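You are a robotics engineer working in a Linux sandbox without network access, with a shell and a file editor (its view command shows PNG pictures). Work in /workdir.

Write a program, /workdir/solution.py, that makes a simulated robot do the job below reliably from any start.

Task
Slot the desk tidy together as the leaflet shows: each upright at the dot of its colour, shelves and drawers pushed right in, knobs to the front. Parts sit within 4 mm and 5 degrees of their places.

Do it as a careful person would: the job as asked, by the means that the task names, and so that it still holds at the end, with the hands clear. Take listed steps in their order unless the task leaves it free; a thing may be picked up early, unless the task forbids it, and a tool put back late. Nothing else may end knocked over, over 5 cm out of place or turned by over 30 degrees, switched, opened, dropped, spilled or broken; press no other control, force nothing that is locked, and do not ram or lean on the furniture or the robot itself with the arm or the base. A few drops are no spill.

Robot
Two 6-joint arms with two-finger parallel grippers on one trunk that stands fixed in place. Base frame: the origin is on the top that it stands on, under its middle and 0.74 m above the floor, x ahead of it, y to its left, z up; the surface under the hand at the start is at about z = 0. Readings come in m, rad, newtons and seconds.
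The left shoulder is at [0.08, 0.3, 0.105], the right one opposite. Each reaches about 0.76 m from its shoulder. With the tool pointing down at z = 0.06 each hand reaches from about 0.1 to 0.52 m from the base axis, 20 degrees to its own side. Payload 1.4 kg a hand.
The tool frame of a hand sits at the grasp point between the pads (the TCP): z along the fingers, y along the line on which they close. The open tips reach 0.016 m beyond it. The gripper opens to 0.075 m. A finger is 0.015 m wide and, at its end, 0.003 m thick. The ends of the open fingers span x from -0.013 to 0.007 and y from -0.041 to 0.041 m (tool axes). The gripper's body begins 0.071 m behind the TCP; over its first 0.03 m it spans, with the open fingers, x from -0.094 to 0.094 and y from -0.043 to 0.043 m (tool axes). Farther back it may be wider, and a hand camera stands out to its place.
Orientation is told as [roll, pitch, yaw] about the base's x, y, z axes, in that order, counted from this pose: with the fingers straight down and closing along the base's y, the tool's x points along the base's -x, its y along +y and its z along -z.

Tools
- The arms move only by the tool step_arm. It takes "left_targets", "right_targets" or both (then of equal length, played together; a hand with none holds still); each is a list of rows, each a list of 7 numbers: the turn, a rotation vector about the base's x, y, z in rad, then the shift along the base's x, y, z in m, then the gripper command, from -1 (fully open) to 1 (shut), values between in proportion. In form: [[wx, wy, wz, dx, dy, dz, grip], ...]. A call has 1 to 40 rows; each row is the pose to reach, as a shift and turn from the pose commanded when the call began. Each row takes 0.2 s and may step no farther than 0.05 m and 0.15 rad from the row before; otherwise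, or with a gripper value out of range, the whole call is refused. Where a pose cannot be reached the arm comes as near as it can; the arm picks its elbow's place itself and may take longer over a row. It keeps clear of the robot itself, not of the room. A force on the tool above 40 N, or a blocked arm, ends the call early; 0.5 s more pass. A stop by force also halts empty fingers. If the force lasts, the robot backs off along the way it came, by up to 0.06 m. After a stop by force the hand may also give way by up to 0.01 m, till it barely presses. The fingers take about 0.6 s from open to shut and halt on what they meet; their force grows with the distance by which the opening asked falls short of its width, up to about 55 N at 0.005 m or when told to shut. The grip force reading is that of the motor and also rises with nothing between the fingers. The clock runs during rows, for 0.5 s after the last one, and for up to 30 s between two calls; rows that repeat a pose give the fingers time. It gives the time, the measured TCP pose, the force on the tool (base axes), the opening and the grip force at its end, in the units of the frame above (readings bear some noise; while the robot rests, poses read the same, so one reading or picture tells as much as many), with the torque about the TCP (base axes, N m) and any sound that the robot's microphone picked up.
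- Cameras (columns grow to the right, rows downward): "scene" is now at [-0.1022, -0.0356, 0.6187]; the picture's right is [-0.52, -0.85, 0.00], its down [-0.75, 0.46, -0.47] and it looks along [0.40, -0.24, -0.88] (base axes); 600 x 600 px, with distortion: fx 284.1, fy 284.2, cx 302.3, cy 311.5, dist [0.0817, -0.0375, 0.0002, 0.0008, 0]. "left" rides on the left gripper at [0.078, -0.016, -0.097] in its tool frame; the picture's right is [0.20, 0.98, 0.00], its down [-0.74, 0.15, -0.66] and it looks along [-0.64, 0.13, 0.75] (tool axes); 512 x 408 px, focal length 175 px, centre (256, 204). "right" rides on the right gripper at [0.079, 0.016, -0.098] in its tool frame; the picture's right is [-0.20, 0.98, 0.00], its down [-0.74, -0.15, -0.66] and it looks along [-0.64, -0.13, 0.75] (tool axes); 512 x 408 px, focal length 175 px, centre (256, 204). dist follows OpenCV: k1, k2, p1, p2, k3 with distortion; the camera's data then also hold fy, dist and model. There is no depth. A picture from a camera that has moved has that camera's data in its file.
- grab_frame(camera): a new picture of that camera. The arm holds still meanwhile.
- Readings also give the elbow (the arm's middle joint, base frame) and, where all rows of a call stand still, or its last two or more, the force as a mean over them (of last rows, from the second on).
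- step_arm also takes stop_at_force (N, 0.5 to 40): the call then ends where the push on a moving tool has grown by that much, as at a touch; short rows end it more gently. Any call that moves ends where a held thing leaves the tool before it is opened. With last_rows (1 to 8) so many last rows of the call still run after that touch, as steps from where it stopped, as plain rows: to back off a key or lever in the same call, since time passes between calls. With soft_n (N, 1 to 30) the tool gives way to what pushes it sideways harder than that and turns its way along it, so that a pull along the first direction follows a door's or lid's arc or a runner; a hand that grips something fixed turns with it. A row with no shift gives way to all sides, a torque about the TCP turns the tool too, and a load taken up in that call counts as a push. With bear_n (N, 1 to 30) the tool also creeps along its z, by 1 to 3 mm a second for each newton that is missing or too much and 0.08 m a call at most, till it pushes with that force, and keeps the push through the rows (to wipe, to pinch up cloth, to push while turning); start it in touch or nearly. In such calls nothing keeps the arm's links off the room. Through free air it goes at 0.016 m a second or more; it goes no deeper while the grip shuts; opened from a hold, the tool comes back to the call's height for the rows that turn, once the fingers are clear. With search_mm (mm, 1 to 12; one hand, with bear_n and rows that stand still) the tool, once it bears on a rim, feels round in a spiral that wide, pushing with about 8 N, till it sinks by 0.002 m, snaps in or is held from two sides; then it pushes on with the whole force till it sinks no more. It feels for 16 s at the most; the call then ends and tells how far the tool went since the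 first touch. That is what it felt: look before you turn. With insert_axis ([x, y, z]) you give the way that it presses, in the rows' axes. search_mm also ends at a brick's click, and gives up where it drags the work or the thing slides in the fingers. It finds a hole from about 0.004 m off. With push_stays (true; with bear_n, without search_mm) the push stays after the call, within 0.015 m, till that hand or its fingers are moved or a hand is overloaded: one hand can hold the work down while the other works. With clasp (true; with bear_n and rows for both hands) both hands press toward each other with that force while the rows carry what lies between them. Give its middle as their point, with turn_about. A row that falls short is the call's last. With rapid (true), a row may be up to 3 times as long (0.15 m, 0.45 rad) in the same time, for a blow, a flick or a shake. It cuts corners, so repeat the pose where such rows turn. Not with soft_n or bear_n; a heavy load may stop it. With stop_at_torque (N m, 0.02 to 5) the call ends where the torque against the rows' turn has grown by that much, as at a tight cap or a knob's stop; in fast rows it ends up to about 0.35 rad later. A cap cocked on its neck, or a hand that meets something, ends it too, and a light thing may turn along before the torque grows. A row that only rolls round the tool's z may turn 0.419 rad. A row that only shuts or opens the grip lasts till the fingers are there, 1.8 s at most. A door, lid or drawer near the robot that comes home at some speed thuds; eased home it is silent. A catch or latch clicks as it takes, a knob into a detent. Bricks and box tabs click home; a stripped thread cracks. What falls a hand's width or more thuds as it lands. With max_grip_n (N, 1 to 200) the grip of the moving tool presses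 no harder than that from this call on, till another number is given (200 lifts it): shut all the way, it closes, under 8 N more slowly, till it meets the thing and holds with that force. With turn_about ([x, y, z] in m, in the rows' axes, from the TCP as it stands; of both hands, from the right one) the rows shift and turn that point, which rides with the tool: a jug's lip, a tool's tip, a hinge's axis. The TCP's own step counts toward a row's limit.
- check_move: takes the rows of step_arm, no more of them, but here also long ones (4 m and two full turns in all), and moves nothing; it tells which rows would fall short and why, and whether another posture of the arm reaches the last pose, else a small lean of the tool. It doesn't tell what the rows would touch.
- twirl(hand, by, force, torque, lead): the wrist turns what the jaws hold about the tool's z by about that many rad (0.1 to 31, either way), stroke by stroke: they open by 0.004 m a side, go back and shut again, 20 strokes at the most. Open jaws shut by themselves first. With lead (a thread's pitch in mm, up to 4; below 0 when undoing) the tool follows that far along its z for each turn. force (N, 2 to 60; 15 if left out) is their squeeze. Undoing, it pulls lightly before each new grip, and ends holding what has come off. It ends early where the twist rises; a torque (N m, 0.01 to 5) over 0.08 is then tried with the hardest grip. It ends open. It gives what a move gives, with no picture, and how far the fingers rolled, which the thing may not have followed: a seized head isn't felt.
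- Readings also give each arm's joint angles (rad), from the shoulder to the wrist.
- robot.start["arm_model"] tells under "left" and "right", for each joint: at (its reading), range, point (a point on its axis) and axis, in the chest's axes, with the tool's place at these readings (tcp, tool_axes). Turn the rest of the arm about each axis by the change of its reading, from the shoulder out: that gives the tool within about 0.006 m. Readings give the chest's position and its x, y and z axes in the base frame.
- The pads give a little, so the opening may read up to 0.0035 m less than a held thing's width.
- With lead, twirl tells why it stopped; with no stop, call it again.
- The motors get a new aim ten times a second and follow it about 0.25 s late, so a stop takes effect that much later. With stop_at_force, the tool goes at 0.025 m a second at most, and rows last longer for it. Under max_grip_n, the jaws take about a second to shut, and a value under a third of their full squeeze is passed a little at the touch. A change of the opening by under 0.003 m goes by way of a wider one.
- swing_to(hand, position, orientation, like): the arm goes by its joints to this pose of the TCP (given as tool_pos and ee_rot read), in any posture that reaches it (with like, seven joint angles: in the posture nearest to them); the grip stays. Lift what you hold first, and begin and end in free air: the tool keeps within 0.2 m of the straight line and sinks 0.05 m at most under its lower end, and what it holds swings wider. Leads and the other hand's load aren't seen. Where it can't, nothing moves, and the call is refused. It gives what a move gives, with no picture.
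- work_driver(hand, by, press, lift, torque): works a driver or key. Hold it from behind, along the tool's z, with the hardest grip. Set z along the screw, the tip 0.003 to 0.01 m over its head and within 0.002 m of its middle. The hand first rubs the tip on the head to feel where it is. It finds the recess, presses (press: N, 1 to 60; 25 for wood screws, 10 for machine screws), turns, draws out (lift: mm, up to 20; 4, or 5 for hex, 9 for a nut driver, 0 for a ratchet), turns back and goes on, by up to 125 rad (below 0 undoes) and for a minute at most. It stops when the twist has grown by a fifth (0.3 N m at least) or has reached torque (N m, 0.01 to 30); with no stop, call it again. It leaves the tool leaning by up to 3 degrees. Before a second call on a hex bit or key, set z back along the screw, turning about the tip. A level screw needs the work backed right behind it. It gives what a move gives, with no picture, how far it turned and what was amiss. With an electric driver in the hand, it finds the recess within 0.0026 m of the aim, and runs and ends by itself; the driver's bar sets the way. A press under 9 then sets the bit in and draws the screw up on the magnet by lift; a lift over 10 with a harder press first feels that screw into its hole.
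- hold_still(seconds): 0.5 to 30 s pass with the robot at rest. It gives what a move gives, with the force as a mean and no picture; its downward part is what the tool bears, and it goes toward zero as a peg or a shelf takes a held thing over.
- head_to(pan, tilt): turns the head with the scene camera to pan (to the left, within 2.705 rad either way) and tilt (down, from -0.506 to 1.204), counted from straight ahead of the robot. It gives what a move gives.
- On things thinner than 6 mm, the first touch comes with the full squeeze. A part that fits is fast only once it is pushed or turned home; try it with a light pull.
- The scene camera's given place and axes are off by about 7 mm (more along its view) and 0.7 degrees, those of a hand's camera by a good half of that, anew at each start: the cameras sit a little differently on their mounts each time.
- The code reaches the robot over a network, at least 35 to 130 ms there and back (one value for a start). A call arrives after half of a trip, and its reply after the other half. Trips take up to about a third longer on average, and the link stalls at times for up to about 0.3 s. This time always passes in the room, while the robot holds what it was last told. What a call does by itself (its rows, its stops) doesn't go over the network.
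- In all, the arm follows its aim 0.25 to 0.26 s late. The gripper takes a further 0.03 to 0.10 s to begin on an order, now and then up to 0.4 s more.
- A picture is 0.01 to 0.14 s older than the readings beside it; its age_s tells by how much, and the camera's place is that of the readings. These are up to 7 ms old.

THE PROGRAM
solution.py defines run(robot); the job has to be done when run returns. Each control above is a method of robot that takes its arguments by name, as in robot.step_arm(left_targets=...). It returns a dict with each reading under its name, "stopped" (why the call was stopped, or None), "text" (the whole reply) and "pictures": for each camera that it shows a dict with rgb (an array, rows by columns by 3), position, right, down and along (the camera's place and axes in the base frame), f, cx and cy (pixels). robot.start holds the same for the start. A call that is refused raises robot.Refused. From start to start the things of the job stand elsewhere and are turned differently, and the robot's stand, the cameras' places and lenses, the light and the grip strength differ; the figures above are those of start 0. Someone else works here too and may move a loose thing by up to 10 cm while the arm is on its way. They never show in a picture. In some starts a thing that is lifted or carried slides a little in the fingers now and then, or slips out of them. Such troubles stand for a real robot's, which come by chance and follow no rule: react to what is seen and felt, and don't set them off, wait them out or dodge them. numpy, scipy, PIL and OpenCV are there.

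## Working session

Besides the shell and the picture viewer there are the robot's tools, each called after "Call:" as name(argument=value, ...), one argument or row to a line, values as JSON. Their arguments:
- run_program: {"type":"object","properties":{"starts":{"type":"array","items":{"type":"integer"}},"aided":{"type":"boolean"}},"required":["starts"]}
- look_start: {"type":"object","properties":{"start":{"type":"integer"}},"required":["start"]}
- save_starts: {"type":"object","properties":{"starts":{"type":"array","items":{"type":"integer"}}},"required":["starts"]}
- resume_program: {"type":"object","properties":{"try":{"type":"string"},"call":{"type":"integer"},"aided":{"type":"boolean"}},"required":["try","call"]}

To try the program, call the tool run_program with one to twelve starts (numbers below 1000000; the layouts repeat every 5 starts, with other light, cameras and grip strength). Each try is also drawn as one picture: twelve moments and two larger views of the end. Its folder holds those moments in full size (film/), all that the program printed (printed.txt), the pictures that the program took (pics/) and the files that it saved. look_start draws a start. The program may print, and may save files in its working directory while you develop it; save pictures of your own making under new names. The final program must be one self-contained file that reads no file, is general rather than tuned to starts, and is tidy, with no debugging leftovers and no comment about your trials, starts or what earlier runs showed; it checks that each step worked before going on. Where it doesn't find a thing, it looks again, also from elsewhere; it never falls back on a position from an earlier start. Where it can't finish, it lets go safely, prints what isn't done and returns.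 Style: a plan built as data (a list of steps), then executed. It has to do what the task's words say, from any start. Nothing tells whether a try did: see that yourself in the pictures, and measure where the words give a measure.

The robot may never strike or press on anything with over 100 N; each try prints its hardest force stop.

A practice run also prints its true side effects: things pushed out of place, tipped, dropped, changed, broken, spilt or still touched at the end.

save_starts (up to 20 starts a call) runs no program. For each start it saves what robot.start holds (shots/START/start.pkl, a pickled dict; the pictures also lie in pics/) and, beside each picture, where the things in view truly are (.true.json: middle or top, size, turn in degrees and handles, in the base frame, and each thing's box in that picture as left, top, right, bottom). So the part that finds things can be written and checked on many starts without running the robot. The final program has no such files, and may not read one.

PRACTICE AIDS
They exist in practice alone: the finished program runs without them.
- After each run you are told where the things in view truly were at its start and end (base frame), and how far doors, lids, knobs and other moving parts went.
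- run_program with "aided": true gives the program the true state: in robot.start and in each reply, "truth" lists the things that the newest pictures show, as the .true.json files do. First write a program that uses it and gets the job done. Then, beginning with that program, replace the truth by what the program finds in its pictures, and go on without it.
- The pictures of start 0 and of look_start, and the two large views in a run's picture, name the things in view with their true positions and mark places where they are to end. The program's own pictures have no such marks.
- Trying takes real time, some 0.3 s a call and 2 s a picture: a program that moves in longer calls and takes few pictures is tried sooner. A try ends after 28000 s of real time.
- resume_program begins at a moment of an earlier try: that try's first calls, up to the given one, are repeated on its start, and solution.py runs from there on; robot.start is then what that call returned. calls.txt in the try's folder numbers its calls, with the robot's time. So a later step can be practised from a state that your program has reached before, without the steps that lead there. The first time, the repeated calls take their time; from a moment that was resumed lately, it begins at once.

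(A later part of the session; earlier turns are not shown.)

```bash
cd /workdir && cat src/e_kin.py src/f_room.py src/g_arm.py
```

```text
# ---------------------------------------------------------------- the arm's geometry

JOINT_RANGE = np.array([[-2.583, -1.536, 0.035, -1.536, 0.035, -2.06], [3.019, 2.06, 3.054, 1.536, 3.107, 2.06]])
JOINT_LEVER = np.array([0.4, 0.45, 0.4, 0.28, 0.22, 0.12])
TOOL_DOWN = np.diag([-1.0, 1.0, -1.0])
UPPER_ARM, FOREARM, WRIST_DROP = 0.264, np.array([0.245, 0.0, 0.06]), 0.074
TOOL_FROM_WRIST = np.array([0.044, 0.0, 0.1662])


def about(axis, angles):
    """Rotation matrices about one of the three axes."""
    first, second = (axis + 1) % 3, (axis + 2) % 3
    matrix = np.zeros(np.shape(angles) + (3, 3))
    matrix[..., axis, axis] = 1
    matrix[..., first, first] = matrix[..., second, second] = np.cos(angles)
    matrix[..., second, first] = np.sin(angles)
    matrix[..., first, second] = -np.sin(angles)
    return matrix


class Linkage:
    """Six joint angles to a tool pose and back, for one or many at a time."""

    def __init__(self, hand):
        self.side = 1 if hand == "left" else -1
        self.foot = np.array([0.06, 0.3 * self.side, 0.105])
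        self.column = Hull(grid((-0.09, 0.055), (-0.055, 0.055), (-0.105, 0.035)) + self.foot)

    def unfold(self, joints):
        """The tool's pose, and the places of the shoulder, the elbow and the two wrist joints."""
        q = np.moveaxis(np.asarray(joints), -1, 0)
        swung = about(2, -self.side * q[0])
        wrist = swung @ about(1, q[1] + q[2] + q[3] - np.pi)
        places = [self.foot + 0.02 * swung[..., 0]]
        places.append(places[-1] + UPPER_ARM * (swung @ about(1, q[1]))[..., 2])
        places.append(places[-1] + swung @ about(1, q[1] + q[2] - np.pi / 2) @ FOREARM)
        places.append(places[-1] - WRIST_DROP * wrist[..., 2])
        pose = np.zeros(q.shape[1:] + (4, 4))
        pose[..., :3, :3] = wrist @ about(0, self.side * (q[4] - np.pi / 2)) @ about(2, self.side * q[5]) @ TOOL_DOWN
        pose[..., :3, 3] = places[-1] + pose[..., :3, :3] @ TOOL_FROM_WRIST
        pose[..., 3, 3] = 1
        return pose, np.stack(places, axis=-2)

    def pose(self, joints):
        return self.unfold(joints)[0]

    def twists(self, joints):
        """How the hand moves for a small turn of each joint (columns)."""
        change = (self.pose(joints + 1e-6 * np.eye(6)) @ inverse(self.pose(joints)) - np.eye(4)) / 1e-6
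        return change[:, [0, 1, 2, 2, 0, 1], [3, 3, 3, 1, 2, 0]].T

    def joints(self, pose):
        """The joint angles of a pose; not-a-number where the arm is too short."""
        wrist = pose[..., :3, 3] - pose[..., :3, :3] @ TOOL_FROM_WRIST - self.foot
        swing = np.arctan2(wrist[..., 1], wrist[..., 0])
        local = about(2, -swing) @ pose[..., :3, :3] @ TOOL_DOWN
        pitch = np.arctan2(local[..., 0, 2], local[..., 2, 2])
        out = norm(wrist[..., :2]) - 0.02 + WRIST_DROP * np.sin(pitch)
        up = wrist[..., 2] + WRIST_DROP * np.cos(pitch)
        span, lower = np.hypot(out, up), norm(FOREARM)
        with np.errstate(invalid="ignore"):
            shoulder = np.arctan2(out, up) - np.arccos((UPPER_ARM ** 2 + span ** 2 - lower ** 2) / (2 * UPPER_ARM * span))
            elbow = np.arccos((span ** 2 - UPPER_ARM ** 2 - lower ** 2) / (2 * UPPER_ARM * lower))
        elbow = elbow + np.arctan2(FOREARM[2], FOREARM[0])
        return np.stack([-self.side * swing, shoulder, elbow, pitch + np.pi - shoulder - elbow,
                         np.pi / 2 - self.side * np.arcsin(np.clip(local[..., 1, 2], -1, 1)),
                         self.side * np.arctan2(local[..., 1, 0], local[..., 1, 1])], axis=-1)

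    def eased(self, pose, room=0.06):
        """The pose, leaned outward about its tool point as little as gives the joints some room."""
        outward = (pose[:3, 3] - self.foot) * (1, 1, 0)
        axis = cross(outward, Z) / norm(outward)
        poses = np.array([frame(turn(axis * lean * DEG) @ pose[:3, :3], pose[:3, 3]) for lean in range(21)])
        return poses[np.argmax(np.minimum(leeway(self.joints(poses)), room))]


def leeway(joints):
    """How far the nearest joint is from the end of its travel or the arm from full stretch, in rad."""
    room = np.minimum(joints - JOINT_RANGE[0], JOINT_RANGE[1] - joints)
    room[..., 2] = np.minimum(room[..., 2], joints[..., 2] - 0.5)
    return np.nan_to_num(room.min(-1), nan=-1.0)


# ---------------------------------------------------------------- the things on the table, and ways round them

class Thing:
    """Something that stands on the table, sits in another thing or is held by an arm."""

    def __init__(self, name, shape):
        self.name, self.shape = name, shape
        self.carrier, self.seat = None, None

    def put(self, carrier, seat):
        self.carrier, self.seat = carrier, seat

    @property
    def pose(self):
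        return self.seat if self.carrier is None else self.carrier.pose @ self.seat

    @property
    def root(self):
        return self.carrier.root if isinstance(self.carrier, Thing) else self

    @property
    def body(self):
        return self.shape, self.pose

    @property
    def obstacle(self):
        return self.shape.hull, self.pose


def rod(first, last, radius):
    """A hull round a straight stretch."""
    ball = np.r_[np.eye(3), -np.eye(3), grid(*[(-0.6, 0.6)] * 3)] * radius
    return Hull(np.r_[first + ball, last + ball])


LINK_RADIUS, CAMERA_RADIUS = 0.045, 0.022
FIXTURES = [(hull, np.eye(4)) for hull in (
    rod(0 * Z, 0.04 * Z, 0.06), rod(0.04 * Z, np.array([-0.12, 0, 0.6]), 0.04),
    Hull(grid((0.72, 0.9), (-1.5, 1.5), (0, 1.5))))]


@cache
def gripper_skin(opening_mm):
    """Points all over the fingers and the gripper's body, in the tool's frame."""
    return np.concatenate([Hull(lump).dots((7 if lump[:, 2].min() > -0.07 else 16) * MM)
                           for lump in gripper_lumps(opening_mm * MM)])


def least_gaps(points, radius, obstacles):
    """For each row of points with their radii: the least distance to any of some (hull, pose) pairs."""
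    gaps = np.full(len(points), 0.05)
    low, high = points.min(1), points.max(1)
    for hull, pose in obstacles:
        corners = apply(pose, hull.corners)
        near = np.flatnonzero(np.all((high > corners.min(0) - 0.09) & (low < corners.max(0) + 0.09), axis=1))
        if len(near):
            distance = hull.distance(apply(inverse(pose), points[near])) - radius
            gaps[near] = np.minimum(gaps[near], distance.min(1))
    return gaps


class Sweep:
    """How near an arm, with its fingers at some opening and its load, comes to the table and some obstacles."""

    def __init__(self, arm, obstacles, opening, load=()):
        self.link, self.obstacles = arm.link, obstacles
        skin = [gripper_skin(round(opening / MM))] + [apply(seat, shape.hull.dots(12 * MM)) for shape, seat in load]
        stalk = np.linspace(arm.mount[:3, 3], (-0.02, 0, -0.13), 4)
        self.skin = np.concatenate(skin + [stalk])
        self.radius = np.r_[np.zeros(len(self.skin) - 4), [CAMERA_RADIUS] * 4, [LINK_RADIUS] * 13]

    def gaps(self, joints):
        """The least distance for each row of joint angles."""
        pose, places = self.link.unfold(joints)
        steps = np.linspace(0, 1, 6)[:, None]
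        points = np.concatenate([self.skin @ pose[:, :3, :3].transpose(0, 2, 1) + pose[:, None, :3, 3],
                                 places[:, :1] + steps[1:] * (places[:, 1:2] - places[:, :1]),
                                 places[:, 1:2] + steps * (places[:, 2:3] - places[:, 1:2]),
                                 places[:, 3:], (places[:, 2:3] + places[:, 3:]) / 2], axis=1)
        own = self.link.column.distance(points[:, :len(self.skin)]) - self.radius[:len(self.skin)]
        return np.min([least_gaps(points, self.radius, self.obstacles), own.min(1),
                       (points[..., 2] - self.radius).min(1) + 2 * MM], axis=0)

    def line(self, first, last):
        return np.linspace(first, last, 2 + int(np.abs(last - first) @ JOINT_LEVER / 0.02))

    def exits(self, joints):
        """Joint angles on straight lines out from a pose: up, and along the gap between the fingers."""
        pose = self.link.pose(joints)
        along = cross(pose[:3, 1], Z)
        poses = [shift(*far * (ahead * along + up * Z)) @ pose @ spin(y=far * lean)
                 for ahead, up in ((0, 1), (1, 0.1), (-1, 0.1), (0.7, 0.7), (-0.7, 0.7))
                 for far in (0.03, 0.06, 0.09, 0.12, 0.16) for lean in (-2.5, 0, 2.5)]
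        return self.link.joints(np.array(poses))

    def route(self, first, last, margin):
        """Corners of a free way through joint space, or None."""
        ends = self.gaps(np.array([first, last]))
        random = np.random.default_rng(0)

        def is_free(joints):
            spare = norm((joints[:, None] - [first, last]) * JOINT_LEVER) * 0.1 + ends - 3 * MM
            return self.gaps(joints) >= np.minimum(spare.min(1), margin)

        if is_free(self.line(first, last)).all():
            return np.array([first, last])
        for count, spread in ((150, 0.3), (400, 0.55)):
            share = np.clip(random.uniform(-0.3, 1.3, (count, 1)), 0, 1)
            stray = random.normal((0, -0.5, -0.3, -0.3, 0, 0), (0.6, 0.7, 0.7, 1, 0.5, 0.8), (count, 6))
            nodes = first + share * (last - first) + stray * spread * random.uniform(0.2, 1.4, (count, 1))
            nodes = np.r_[nodes, self.exits(first), self.exits(last)]
            nodes = nodes[leeway(nodes) > 0.03]
            nodes = np.r_[[first, last], nodes[is_free(nodes)]]
            cost = norm((nodes[:, None] - nodes) * JOINT_LEVER)
            cost, tried = cost + cost ** 2 + 0.08, set()
            while len(tried) < 400:
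                before = dijkstra(cost, indices=1, return_predecessors=True)[1]
                if before[0] < 0:
                    break
                way = [0]
                while way[-1] != 1:
                    way.append(before[way[-1]])
                for a, b in zip(way, way[1:]):
                    if (a, b) not in tried:
                        tried.add((a, b))
                        if not is_free(self.line(nodes[a], nodes[b])).all():
                            cost[a, b] = cost[b, a] = np.inf
                            break
                else:
                    return nodes[way]
            debug("route failed", ends, len(nodes), len(tried), first, last)
        return None


# ---------------------------------------------------------------- moving an arm

FRICTION = np.array([6, 14, 14, 12.5, 11.5, 11.5]) * 1e-3
STIFFNESS = np.array([80, 80, 80, 10, 10, 10.0])
WIDEST = 0.075


class Trouble(Exception):
    """A step cannot go on as it was meant to."""


class Arm:
    """One arm, steered by its true joint angles: the readings plus offsets that the pictures teach.

    aim is the command, less the arm's sag. way tells in which direction each joint last moved, and band
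    by how much its command has to lead it against its friction.
    """

    def __init__(self, robot, hand):
        self.robot, self.hand, self.link = robot, hand, Linkage(hand)
        self.offsets, self.offset_doubt = np.zeros(6), np.eye(6) * (0.8 * DEG) ** 2
        self.take(robot.start)
        self.aim, self.way, self.band = self.reading, np.zeros(6), FRICTION.copy()
        self.width = self.opening
        self.given_mount = inverse(self.pose) @ View(robot.start["pictures"][hand]).read
        self.mount, self.calibrated = self.given_mount, False

    def take(self, reply):
        rotation = Rotation.from_euler("xyz", reply[self.hand + "_ee_rot"]).as_matrix() @ TOOL_DOWN
        self.reading = self.link.joints(frame(rotation, reply[self.hand + "_tool_pos"]))
        self.opening = reply[self.hand + "_opening"]
        self.force = np.array(reply[self.hand + "_contact_force"])
        self.reply = reply

    @property
    def joints(self):
        return self.reading + self.offsets

    @property
    def pose(self):
        return self.link.pose(self.joints)

    def send(self, commands):
        """Plays rows of joint angles; tells whether they all ran."""
        commands = list(np.clip(np.array(commands) - self.offsets, JOINT_RANGE[0] + 0.005, JOINT_RANGE[1] - 0.005))
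        while commands:
            rows = [self.aim]
            while commands and len(rows) <= 40:
                step = pose_twist(inverse(self.link.pose(rows[-1])) @ self.link.pose(commands[0]))
                size = max(norm(step[:3]) / 0.042, norm(step[3:]) / 0.13)
                rows.append(commands.pop(0) if size <= 1 else rows[-1] + (commands[0] - rows[-1]) / np.ceil(size))
            start, *poses = self.link.pose(np.array(rows))
            grip = np.clip(1 - 2 * self.width / WIDEST, -1, 1)
            targets = [[*turn_vector(pose @ inverse(start)), *(pose - start)[:3, 3], grip] for pose in poses]
            self.take(self.robot.step_arm(**{self.hand + "_targets": np.array(targets).tolist()}))
            self.aim = rows[-1]
            trace(self)
            if self.reply["stopped"] or "out of reach" in self.reply["text"]:
                self.aim, self.way = self.reading, np.zeros(6)
            if self.reply["stopped"]:
                return False
        return True

    def follow(self, path, slack=1.2e-3):
        """Goes along rows of joint angles, leading each joint by what its friction swallows."""
        commands, before = [], self.joints
        for joints in path:
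            onward = (joints - before) * self.way > 0
            moving = onward | (np.abs(joints - before) > slack)
            self.way = np.where(moving, np.sign(joints - before), self.way)
            before = np.where(moving, joints, before)
            commands.append(joints + self.way * self.band)
        return self.send(commands + commands[-1:])

    def move(self, path):
        """Follows a path through free air, and learns from where the joints come to rest."""
        way, start = self.way, self.joints
        if not self.follow(path):
            raise Trouble(f"the {self.hand} arm was stopped on its way")
        if np.abs(self.joints - start).max() < 0.06:
            surplus = (self.aim - self.reading) * self.way - self.band
            self.band = np.clip(self.band + 0.12 * surplus * (way * self.way < 0), 0.6 * FRICTION, 1.5 * FRICTION)
        self.aim = np.where(self.way != 0, self.reading + self.way * self.band, self.aim)

    def solve(self, poses):
        joints = self.link.joints(np.array(poses))
        if leeway(joints).min() < -0.08:
            raise Trouble(f"the {self.hand} arm cannot reach there")
        return joints

    def straight(self, pose, step=0.008):
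        """Joint angles along the straight line to a pose."""
        start = self.pose
        twist = pose_twist(inverse(start) @ pose)
        count = 1 + int(max(norm(twist[:3]), 0.2 * norm(twist[3:])) / step)
        return self.solve([between(start, pose, (k + 1) / count) for k in range(count)])

    def glide(self, pose, step=0.008):
        self.move(self.straight(pose, step))

    def settle(self, pose, point=(0, 0, 0), tolerance=0.9 * MM):
        """In free air: goes straight to a pose and trims the joints until a point of the tool is there."""
        for _ in range(4):
            self.glide(pose)
            miss = max(norm(apply(self.pose, point) - apply(pose, point)),
                       0.12 * norm(turn_vector(inverse(pose) @ self.pose)))
            debug("  settle", (self.link.joints(pose) - self.joints) * 1000, self.way, round(miss / MM, 2))
            if miss < tolerance:
                break

    def press(self, poses, point, forces):
        """In touch: goes through poses, with the soft joints wound up to push with forces at a point of the tool."""
        path = [joints + np.r_[force, cross(apply(pose, point), force)] @ self.link.twists(joints) / STIFFNESS
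                for pose, joints, force in zip(poses, self.solve(poses), forces)]
        if not self.follow(path, np.array([1.5, 7, 7, 4, 4, 4]) * 1e-3):
            raise Trouble(f"the {self.hand} arm was stopped")

    def relax(self):
        self.way = np.zeros(6)
        self.send([self.joints] * 2)

    def set_fingers(self, width):
        if width != self.width:
            self.width = width
            self.send([self.aim + self.offsets] * 3)

    def find_fingers(self, view):
        """Learns from a picture of the open fingers where the camera truly sits."""
        view.pose = self.given_mount
        fingers = [(Wires(finger_lines(self.hand, self.opening)), np.eye(4))]
        fit = Fit(view, fingers, freedom(view.pose, (3, 3, 5), 0.3), reach=30)
        debug("fingers", self.hand, round(fit.quality, 2), tw(inverse(view.pose) @ inverse(fit.motion) @ view.pose))
        if fit.quality > 0.6:
            self.mount, self.calibrated = inverse(fit.motion) @ self.given_mount, True

    def look(self):
        view = View(self.robot.grab_frame(camera=self.hand)["pictures"][self.hand])
        self.reading = self.link.joints(view.read @ inverse(self.given_mount))
        if not self.calibrated and self.opening > 0.06:
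            self.find_fingers(view)
        view.pose = self.pose @ self.mount
        view.blind = view.covered(apply(self.pose, gripper_lumps(self.opening)), 1)
        return view

    def hulls(self):
        pose, places = self.link.unfold(self.joints)
        links = [rod(first, last, LINK_RADIUS) for first, last in zip(places, places[1:])]
        hand = Hull(np.r_[gripper_lumps(self.opening).reshape(-1, 3), self.mount[None, :3, 3] + (0.02, 0, 0)])
        return [(hull, np.eye(4)) for hull in [self.link.column] + links] + [(hand, pose)]
```

```bash
cd /workdir && cat src/h_bench.py src/i_survey.py; cat dev/prelude.py dev/build.sh dev/e3.py
```

```text
# ---------------------------------------------------------------- what is known of the table

BACKLASH = 0.2 * DEG
PARKED = np.array([-0.4, -1.0, 1.9, 0.67, 1.57, 0.0])
SHELVES = ("shelf 1", "shelf 2", "shelf 3")
STANDING = ("base", "long holder", "short holder", "shelf rest", "pink drawer", "mint drawer", "purple drawer", "leaflet")
SURE, LIKELY = 0.72, 0.48


def grip_pose(point, facing, lean):
    """A tool pose at a point (mm): camera facing that way round z, fingers leaning the same way (degrees)."""
    return at(*point) @ spin(z=facing * DEG) @ spin(y=-lean * DEG) @ frame(TOOL_DOWN)


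def hand_room(arm, poses):
    """For many tool poses: the joints' leeway, or less where the hand comes near the trunk or the arm's column."""
    joints = arm.link.joints(poses)
    places = arm.link.unfold(np.nan_to_num(joints))[1]
    points = np.stack([places[..., 2, :], places[..., 3, :], (poses @ arm.mount)[..., :3, 3], poses[..., :3, 3]], axis=-2)
    trunk = np.hypot(points[..., 0] + 0.22 * np.maximum(points[..., 2] - 0.04, 0), points[..., 1]) - 0.04
    gaps = np.minimum(trunk, arm.link.column.distance(points)) - (LINK_RADIUS, LINK_RADIUS, CAMERA_RADIUS, 0.03)
    return np.minimum(leeway(joints), 4 * gaps.min(-1))


def unpacked_kit():
    """All things by name, the parts sitting in their holders."""
    shapes = {"base": base_shape(), "back board": board_shape(), "panda rail": rail_shape(),
              "lemon panel": panel_shape(), "shelf rest": rest_shape(), "leaflet": leaflet_shape(),
              "long holder": Shape([block(-125, 125, -55, 55, 0, 20, "pine")]),
              "short holder": Shape([block(-80, 80, -50, 50, 0, 20, "pine")])}
    for colour, grooves in zip(SLOT_X, ((0, 1), (1, "panel"), ("panel", 2), (2, 0))):
        shapes[colour + " upright"] = upright_shape(colour, *grooves)
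    shapes.update({name: shelf_shape() for name in SHELVES})
    shapes.update({paint + " drawer": drawer_shape(paint) for paint in ("pink", "mint", "purple")})
    things = {name: Thing(name, shape) for name, shape in shapes.items()}
    for name, seat in (("lemon panel", at(0, -36, 5)), ("panda rail", at(0, 0, 5)), ("back board", at(0, 36, 0))):
        things[name].put(things["long holder"], seat)
    for colour, x in zip(SLOT_X, (-57, -19, 19, 57)):
        things[colour + " upright"].put(things["short holder"], at(x))
    for name, x in zip(SHELVES, (-88, 0, 88)):
        things[name].put(things["shelf rest"], at(x, 0, 14))
    return things


class Bench:
    """The arms, the things, and the looking and travelling that every step needs."""

    def __init__(self, robot):
        self.robot = robot
        self.arms = [Arm(robot, hand) for hand in HANDS]
        self.things = unpacked_kit()
        self.base = self.things["base"]
        self.scene_fix = np.eye(4)

    def known(self):
        return [thing for thing in self.things.values() if thing.root.seat is not None]

    def standing(self):
        return [thing for thing in self.known() if thing.carrier is None]

    def carried(self, carrier):
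        return [thing for thing in self.things.values() if thing.carrier is carrier]

    def group(self, root, pose):
        """The bodies of a thing and of what sits in it, if it stood at a pose."""
        return [(root.shape, pose)] + [(thing.shape, pose @ thing.seat) for thing in self.carried(root)]

    def strangers(self, root):
        return [thing.body for thing in self.known() if thing.root is not root]

    def other(self, arm):
        return self.arms[1 - self.arms.index(arm)]

    def obstacles(self, but=()):
        return FIXTURES + [thing.obstacle for thing in self.known() if thing not in but]

    # ------------------------------------------------------------ travelling

    def travel(self, arm, joints, margin=0.025):
        load = self.carried(arm)
        sweep = Sweep(arm, self.obstacles(load) + self.other(arm).hulls(), max(arm.opening, arm.width),
                      [(thing.shape, thing.seat) for thing in load])
        corners = sweep.route(arm.joints, joints, margin)
        if corners is None:
            corners = sweep.route(arm.joints, joints, 0.4 * margin)
        if corners is None:
            raise Trouble(f"there is no free way for the {arm.hand} arm")
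        debug("travel", arm.hand, len(corners), joints)
        path = []
        for first, last in zip(corners, corners[1:]):
            count = 4 + int(norm((last - first) * JOINT_LEVER) / 0.026)
            path += list(first + np.sin(np.linspace(0, np.pi / 2, count + 1)[1:, None]) ** 2 * (last - first))
        arm.move(path)

    def park(self, arm):
        if np.abs(arm.joints - PARKED).max() > 0.15:
            self.travel(arm, PARKED)

    def reach(self, arm, pose):
        """Takes a hand to a pose, or one leaned a little from it, with the other arm out of the way."""
        self.park(self.other(arm))
        self.travel(arm, arm.solve(arm.link.eased(pose)))

    # ------------------------------------------------------------ looking

    def mask(self, view, root):
        """The pixels that show something other than a thing, the table or the leaflet behind them."""
        others = [thing for thing in self.known() if thing.root is not root and thing.name != "leaflet"]
        return view.blind | view.covered([apply(thing.pose, thing.shape.hull.corners) for thing in others], 0)

    def locate(self, view, root, area):
        """The likeliest pose of a thing in an area of the table, and the share of its outline that is found there."""
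        others, found = self.strangers(root), [(0.0, 0.0, np.eye(4))]
        for colour, place in likely_places(view, self.group(root, np.eye(4)), self.mask(view, root), area, 4):
            pixels_per_mm = MM * view.focal[0] / norm(view.pose[:3, 3] - apply(place, root.shape.middle))
            fit = Fit(view, self.group(root, place), freedom(place, (5, 5, 3), (0.7, 0.7, 5)), others,
                      round(4 + 10 * pixels_per_mm))
            if colour > 0.12 and fit.count > 30:
                found.append((fit.quality + colour - 0.05 * np.sin(heading(place)), fit.quality, fit.motion @ place))
            debug("   candidate", round(colour, 2), round(fit.quality, 2), fit.count, tw(place), tw(fit.motion @ place))
        _, quality, pose = max(found, key=lambda entry: entry[0])
        debug("locate", root.name, round(quality, 2), tw(pose))
        return flattened(pose), quality

    def nearby(self, root):
        return root.pose[:2, 3] + [[-0.13], [0.13]]

    def scene_view(self):
        view = View(self.robot.grab_frame(camera="scene")["pictures"]["scene"])
        view.pose = view.read @ self.scene_fix
        view.blind = view.covered([apply(pose, hull.corners) for arm in self.arms for hull, pose in arm.hulls()], 4)
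        keep("scene", view, [thing.body for thing in self.known()], [])
        return view

    def trim_scene_camera(self, view):
        fit = Fit(view, [thing.body for thing in self.known() if thing.name != "leaflet"],
                  freedom(view.pose, (7, 7, 10), 0.7))
        if fit.quality > LIKELY:
            view.pose = inverse(fit.motion) @ view.pose
            self.scene_fix = inverse(view.read) @ view.pose
        debug("scene camera", round(fit.quality, 2), tw(self.scene_fix))

    def glance(self):
        """Looks over the whole table for things that are no longer where they were."""
        view = self.scene_view()
        for root in self.standing():
            fit = Fit(view, self.group(root, root.pose), freedom(root.pose, (4, 4, 2), (0, 0, 2)), self.strangers(root), 5)
            debug("  glance", root.name, round(fit.quality, 2), fit.count, tw(inverse(root.pose) @ fit.motion @ root.pose))
            if fit.quality < 0.55 and fit.count > 30:
                pose, quality = self.locate(view, root, self.nearby(root))
                if quality > max(0.6, fit.quality + 0.15):
                    debug("MOVED", root.name, tw(root.pose), tw(pose))
                    root.seat = pose

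    def sight(self, arm, root, loose=4, free=True):
        """Finds a standing thing in a new picture of a hand's camera, and gives that picture or None.

        With the hand free of any touch, this also teaches the arm its offsets.
        """
        view = arm.look()
        joints, doubt = arm.link.twists(arm.joints), arm.offset_doubt + np.eye(6) * (0.08 * DEG) ** 2
        play = np.c_[joints * BACKLASH * (1 if free else 3), freedom(view.pose, 0.7, 0.1)]

        def aligned(pose, loose):
            own = freedom(pose, (loose, loose, 0), (0, 0, 0.35 * loose))
            spread = joints @ doubt @ joints.T + play @ play.T + own @ own.T
            fit = Fit(view, self.group(root, pose), np.linalg.cholesky(spread), self.strangers(root), 8 + 2 * loose)
            debug("sight", root.name, round(fit.quality, 2), fit.count, tw(inverse(pose) @ fit.motion @ pose))
            keep("sight", view, self.group(root, pose), self.strangers(root), fit)
            return fit, spread, pose

        tries = [aligned(flattened(root.pose), loose)]
        if tries[0][0].quality < SURE:
            pose, quality = self.locate(view, root, self.nearby(root))
            if quality > tries[0][0].quality + 0.04:
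                tries.append(aligned(pose, 6))
        fit, spread, pose = max(tries, key=lambda entry: entry[0].quality)
        if fit.quality < LIKELY:
            return None
        seen = inverse(arm.pose) @ fit.motion @ pose
        if free:
            gain = np.linalg.solve(spread, joints @ doubt).T
            arm.offsets = arm.offsets - gain @ np.linalg.cholesky(spread) @ fit.amounts
            arm.offset_doubt = doubt - gain @ (spread - fit.doubt) @ gain.T
        view.pose, root.seat = arm.pose @ arm.mount, arm.pose @ seen
        debug("  offsets", arm.offsets / DEG, "seen", tw(root.seat))
        return view

    def refit(self, view, part, pivot, *spreads):
        """Corrects a part's seat by a picture, trying wider (mm, degrees) spreads as needed; tells if it was found."""
        others, fits = [thing.body for thing in self.known() if thing is not part], []
        pixels_per_mm = MM * view.focal[0] / norm(view.pose[:3, 3] - apply(part.pose, part.shape.middle))
        for shifts, turns in spreads:
            reach = round(3 + 2 * pixels_per_mm * (np.max(shifts) + np.max(turns)))
            fits.append(Fit(view, [part.body], freedom(pivot, shifts, turns), others, reach))
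            debug("  refit", part.name, round(fits[-1].quality, 2), fits[-1].count, tw(inverse(pivot) @ fits[-1].motion @ pivot))
            keep("refit", view, [part.body], others, fits[-1])
            if fits[-1].quality > SURE:
                break
        fit = fits[int(np.argmax([fit.quality - 0.04 * rank for rank, fit in enumerate(fits)]))]
        if fit.quality > 0.35:
            part.seat = part.seat @ inverse(part.pose) @ fit.motion @ part.pose
        return fit.quality > 0.35

    def viewpoints(self, point, height):
        """Hands and free poses from which a point on the table and a thing of some height there can be seen."""
        options = []
        for arm, swing, lean, far in product(self.arms, (0, -40, 40), range(-15, 61, 15), (0.11, 0.17)):
            outward = point - arm.link.foot[:2]
            facing = np.arctan2(outward[1], outward[0]) / DEG + swing
            pose = grip_pose(np.r_[point, 0.7 * height] / MM, facing, lean) @ shift(z=-far)
            room = hand_room(arm, pose)
            if room > 0.05 and not self.carried(arm):
                options.append((min(room, 0.2) - 0.002 * (abs(lean - 15) + abs(swing)) - 0.5 * far - 0.3 * norm(outward), arm, pose))
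        given = []
        for _, arm, pose in sorted(options, key=lambda option: -option[0]):
            if all(apart(pose, earlier) > 0.1 for earlier in given) and \
                    Sweep(arm, self.obstacles(), arm.width).gaps(arm.solve([pose]))[0] > 0.035:
                given.append(pose)
                yield arm, pose

    def inspect(self, root, accept=lambda view: True):
        """Looks at a standing thing from close by, from several sides if need be."""
        for _ in range(2):
            for _, (arm, pose) in zip(range(3), self.viewpoints(root.pose[:2, 3], root.shape.bounds[1, 2] + max(
                    (part.shape.bounds[1, 2] for part in self.carried(root)), default=0))):
                self.reach(arm, pose)
                view = self.sight(arm, root, 10)
                if view and accept(view):
                    return
            for arm in self.arms:
                self.park(arm)
            pose, quality = self.locate(self.scene_view(), root, TABLE)
            root.seat = pose if quality > LIKELY else root.seat
        raise Trouble(f"the {root.name} cannot be made out")


# ---------------------------------------------------------------- the first look round

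def clear_the_view(bench):
    for arm in bench.arms:
        arm.find_fingers(View(bench.robot.start["pictures"][arm.hand]))
        arm.glide(arm.link.eased(shift(z=0.09) @ arm.pose), 0.015)
        arm.glide(arm.link.eased(shift(z=0.03) @ arm.pose, 0.3), 0.02)
    for arm in bench.arms:
        bench.park(arm)


def views_of_the_table(bench):
    """Pictures from the head as it stands, then turned to either side, and at last from the hands."""
    pan, tilt = bench.robot.start["head pan, tilt"]
    yield bench.scene_view()
    for swing in (0.6, -0.6, 0):
        bench.robot.head_to(pan=pan + swing, tilt=tilt)
        yield bench.scene_view()
    for spot in ((0.3, 0), (0.3, 0.3), (0.3, 0.6), (0.3, -0.3), (0.3, -0.6)):
        for _, (arm, pose) in zip(range(1), bench.viewpoints(np.array(spot), 0.2)):
            bench.reach(arm, pose)
            yield arm.look()


def sort_uprights(bench, view):
    """Reads the colour on top of each upright in the holder; tells whether all four are plain."""
    uprights = [bench.things[colour + " upright"] for colour in SLOT_X]
    seats, mark = [upright.seat for upright in uprights], grid((-1.5, 0, 1.5), (5, 9, 13), [148]) * MM
    votes = np.array([view.likeness_at(apply(upright.pose, mark), view.blind).mean(0) for upright in uprights])
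    votes = votes[:, [PAINT_INDEX[colour] for colour in SLOT_X]]
    order = max(permutations(range(4)), key=lambda order: votes[order, range(4)].sum())
    debug("colours", order, votes[order, range(4)], votes.sum())
    for upright, place in zip(uprights, order):
        upright.seat = seats[place]
    return np.sort(votes[order, range(4)])[1] > 0.15


def survey(bench, step):
    clear_the_view(bench)
    roots = [bench.things[name] for name in STANDING]
    for view in views_of_the_table(bench):
        for root in roots:
            if root.seat is None:
                pose, quality = bench.locate(view, root, TABLE)
                root.seat = pose if quality > LIKELY else None
        missing = [root.name for root in roots if root.seat is None]
        if not missing:
            break
    if set(missing) - {"leaflet"}:
        raise Trouble("not found: " + ", ".join(missing))
    bench.trim_scene_camera(bench.scene_view())
    for root in sorted(roots[:-1], key=lambda root: -root.pose[1, 3]):
        bench.inspect(root, partial(sort_uprights, bench) if root.name == "short holder" else lambda view: True)
    for arm in bench.arms:
        bench.park(arm)
    bench.trim_scene_camera(bench.scene_view())


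import pickle
np.set_printoptions(precision=2, suppress=True, linewidth=170)
LOG = []
def tw(T):
    t = pose_twist(T); return np.round(np.r_[t[:3] / MM, t[3:] / DEG], 2)
NOW = [0]
DEBUG = open('debug.txt', 'w', buffering=1) if __name__ != '__main__' and 'STUB' not in globals() else None
np.set_printoptions(legacy='1.25')
def debug(*a): print(f'{NOW[0]:6.1f}', *a, file=DEBUG)
NAMES = {}
def keep(tag, view, bodies, others, fit=None):
    if not hasattr(view, 'kept'): view.kept = view.rgb.round().astype(np.uint8)
    LOG.append(dict(tag=tag, t=NOW[0], rgb=view.kept, focal=view.focal, centre=view.centre, dist=view.dist, read=view.read, pose=view.pose.copy(), blind=np.packbits(view.blind),
        bodies=[(NAMES.get(id(s)), p) for s, p in bodies], others=[(NAMES.get(id(s)), p) for s, p in others], motion=None if fit is None else fit.motion, quality=None if fit is None else fit.quality))
TRACE = []
def trace(a):
    r = a.reply; h = a.hand; NOW[0] = r['t']
    if r['stopped'] or 'reach' in r['text'] or 'sound' in r['text'] or 'heard' in r['text']: debug('NOTE', r['stopped'], [l for l in r['text'].split('\n') if not l.startswith(('left_', 'right_', 'chest', 'head', 't:'))])
    TRACE.append(dict(hand=h, t=r['t'], aim=a.aim.copy(), reading=a.reading.copy(), way=a.way.copy(), force=a.force.copy(), torque=np.array(r[h + '_torque']), q=np.array(r[h + '_joint angles']), pos=np.array(r[h+'_tool_pos']), text=r['text'][:400]))
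def which_layout(robot):
    L = robot.start.get('truth', [dict(name='desk tidy base', centre=(0.247, 0.114))])
    while isinstance(L, dict): L = L.get('things') or L.get('scene') or sum((v if isinstance(v, list) else [] for v in L.values()), [])
    c = [t['centre'] for t in L if t['name'] == 'desk tidy base'][0]
    return int(np.argmin([np.hypot(c[0] - x, c[1] - y) for x, y, _ in LAYOUTS['base']]))
def save_log():
    pickle.dump(TRACE, open('trace.pkl', 'wb'))
    pickle.dump(LOG, open('log.pkl', 'wb'))
TRUE = {'desk tidy base': 'base', 'long board holder': 'long holder', 'short board holder': 'short holder', 'desk tidy leaflet': 'leaflet',
        'pink mini drawer': 'pink drawer', 'green mini drawer': 'mint drawer', 'purple mini drawer': 'purple drawer'}
LAYOUTS = {'base': [(0.257,-0.309,-95),(0.297,0.102,-74),(0.248,0.089,-84),(0.247,0.114,-91),(0.259,0.105,-112)],
 'long holder': [(0.42,-0.063,-93),(0.387,0.402,-89),(0.416,0.364,-94),(0.421,0.387,-90),(0.386,0.404,-75)],
 'short holder': [(0.327,-0.526,-90),(0.318,-0.13,-65),(0.2,-0.143,-88),(0.235,-0.119,-73),(0.146,-0.13,-68)],
 'shelf rest': [(0.171,-0.009,-65),(0.194,0.38,-69),(0.24,0.366,-85),(0.223,0.405,-77),(0.192,0.385,-101)],
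 'pink drawer': [(0.18,-0.607,-117),(0.205,-0.274,-92),(0.224,-0.276,-92),(0.22,-0.269,-87),(0.237,-0.275,-94)],
 'mint drawer': [(0.194,-0.76,-120),(0.276,-0.393,-54),(0.199,-0.367,-89),(0.197,-0.368,-118),(0.254,-0.379,-55)],
 'purple drawer': [(0.452,-0.693,-85),(0.416,-0.303,-103),(0.362,-0.252,-83),(0.405,-0.18,-102),(0.48,-0.176,-73)],
 'leaflet': [(0.62,-0.26,-90),(0.62,0.14,-90),(0.62,0.14,-90),(0.62,0.14,-90),(0.61,0.181,-86)]}
def set_layout(b, n):
    T = b.things
    NAMES.update({id(t.shape): k for k, t in T.items()})
    for k, v in LAYOUTS.items():
        T[k].put(None, on_table(v[n][0], v[n][1], v[n][2] * DEG) @ shift(y=0.006 * ('drawer' in k)))
    for c, x in (('green', -57), ('red', -19), ('blue', 19), ('yellow', 57)): T[c + ' upright'].put(T['short holder'], shift(x * MM))
_kit = unpacked_kit
def unpacked_kit():
    things = _kit(); NAMES.update({id(t.shape): k for k, t in things.items()}); return things
#!/bin/bash
cd /workdir; cat src/[a-y]_*.py dev/prelude.py "$@" > solution.py
def run(robot):
    b = Bench(robot)
    try:
        survey(b, None)
        b.glance()
        for t in b.standing(): print(t.name, tw(t.pose))
    except Trouble as e:
        print('TROUBLE', e)
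    finally:
        save_log()
```

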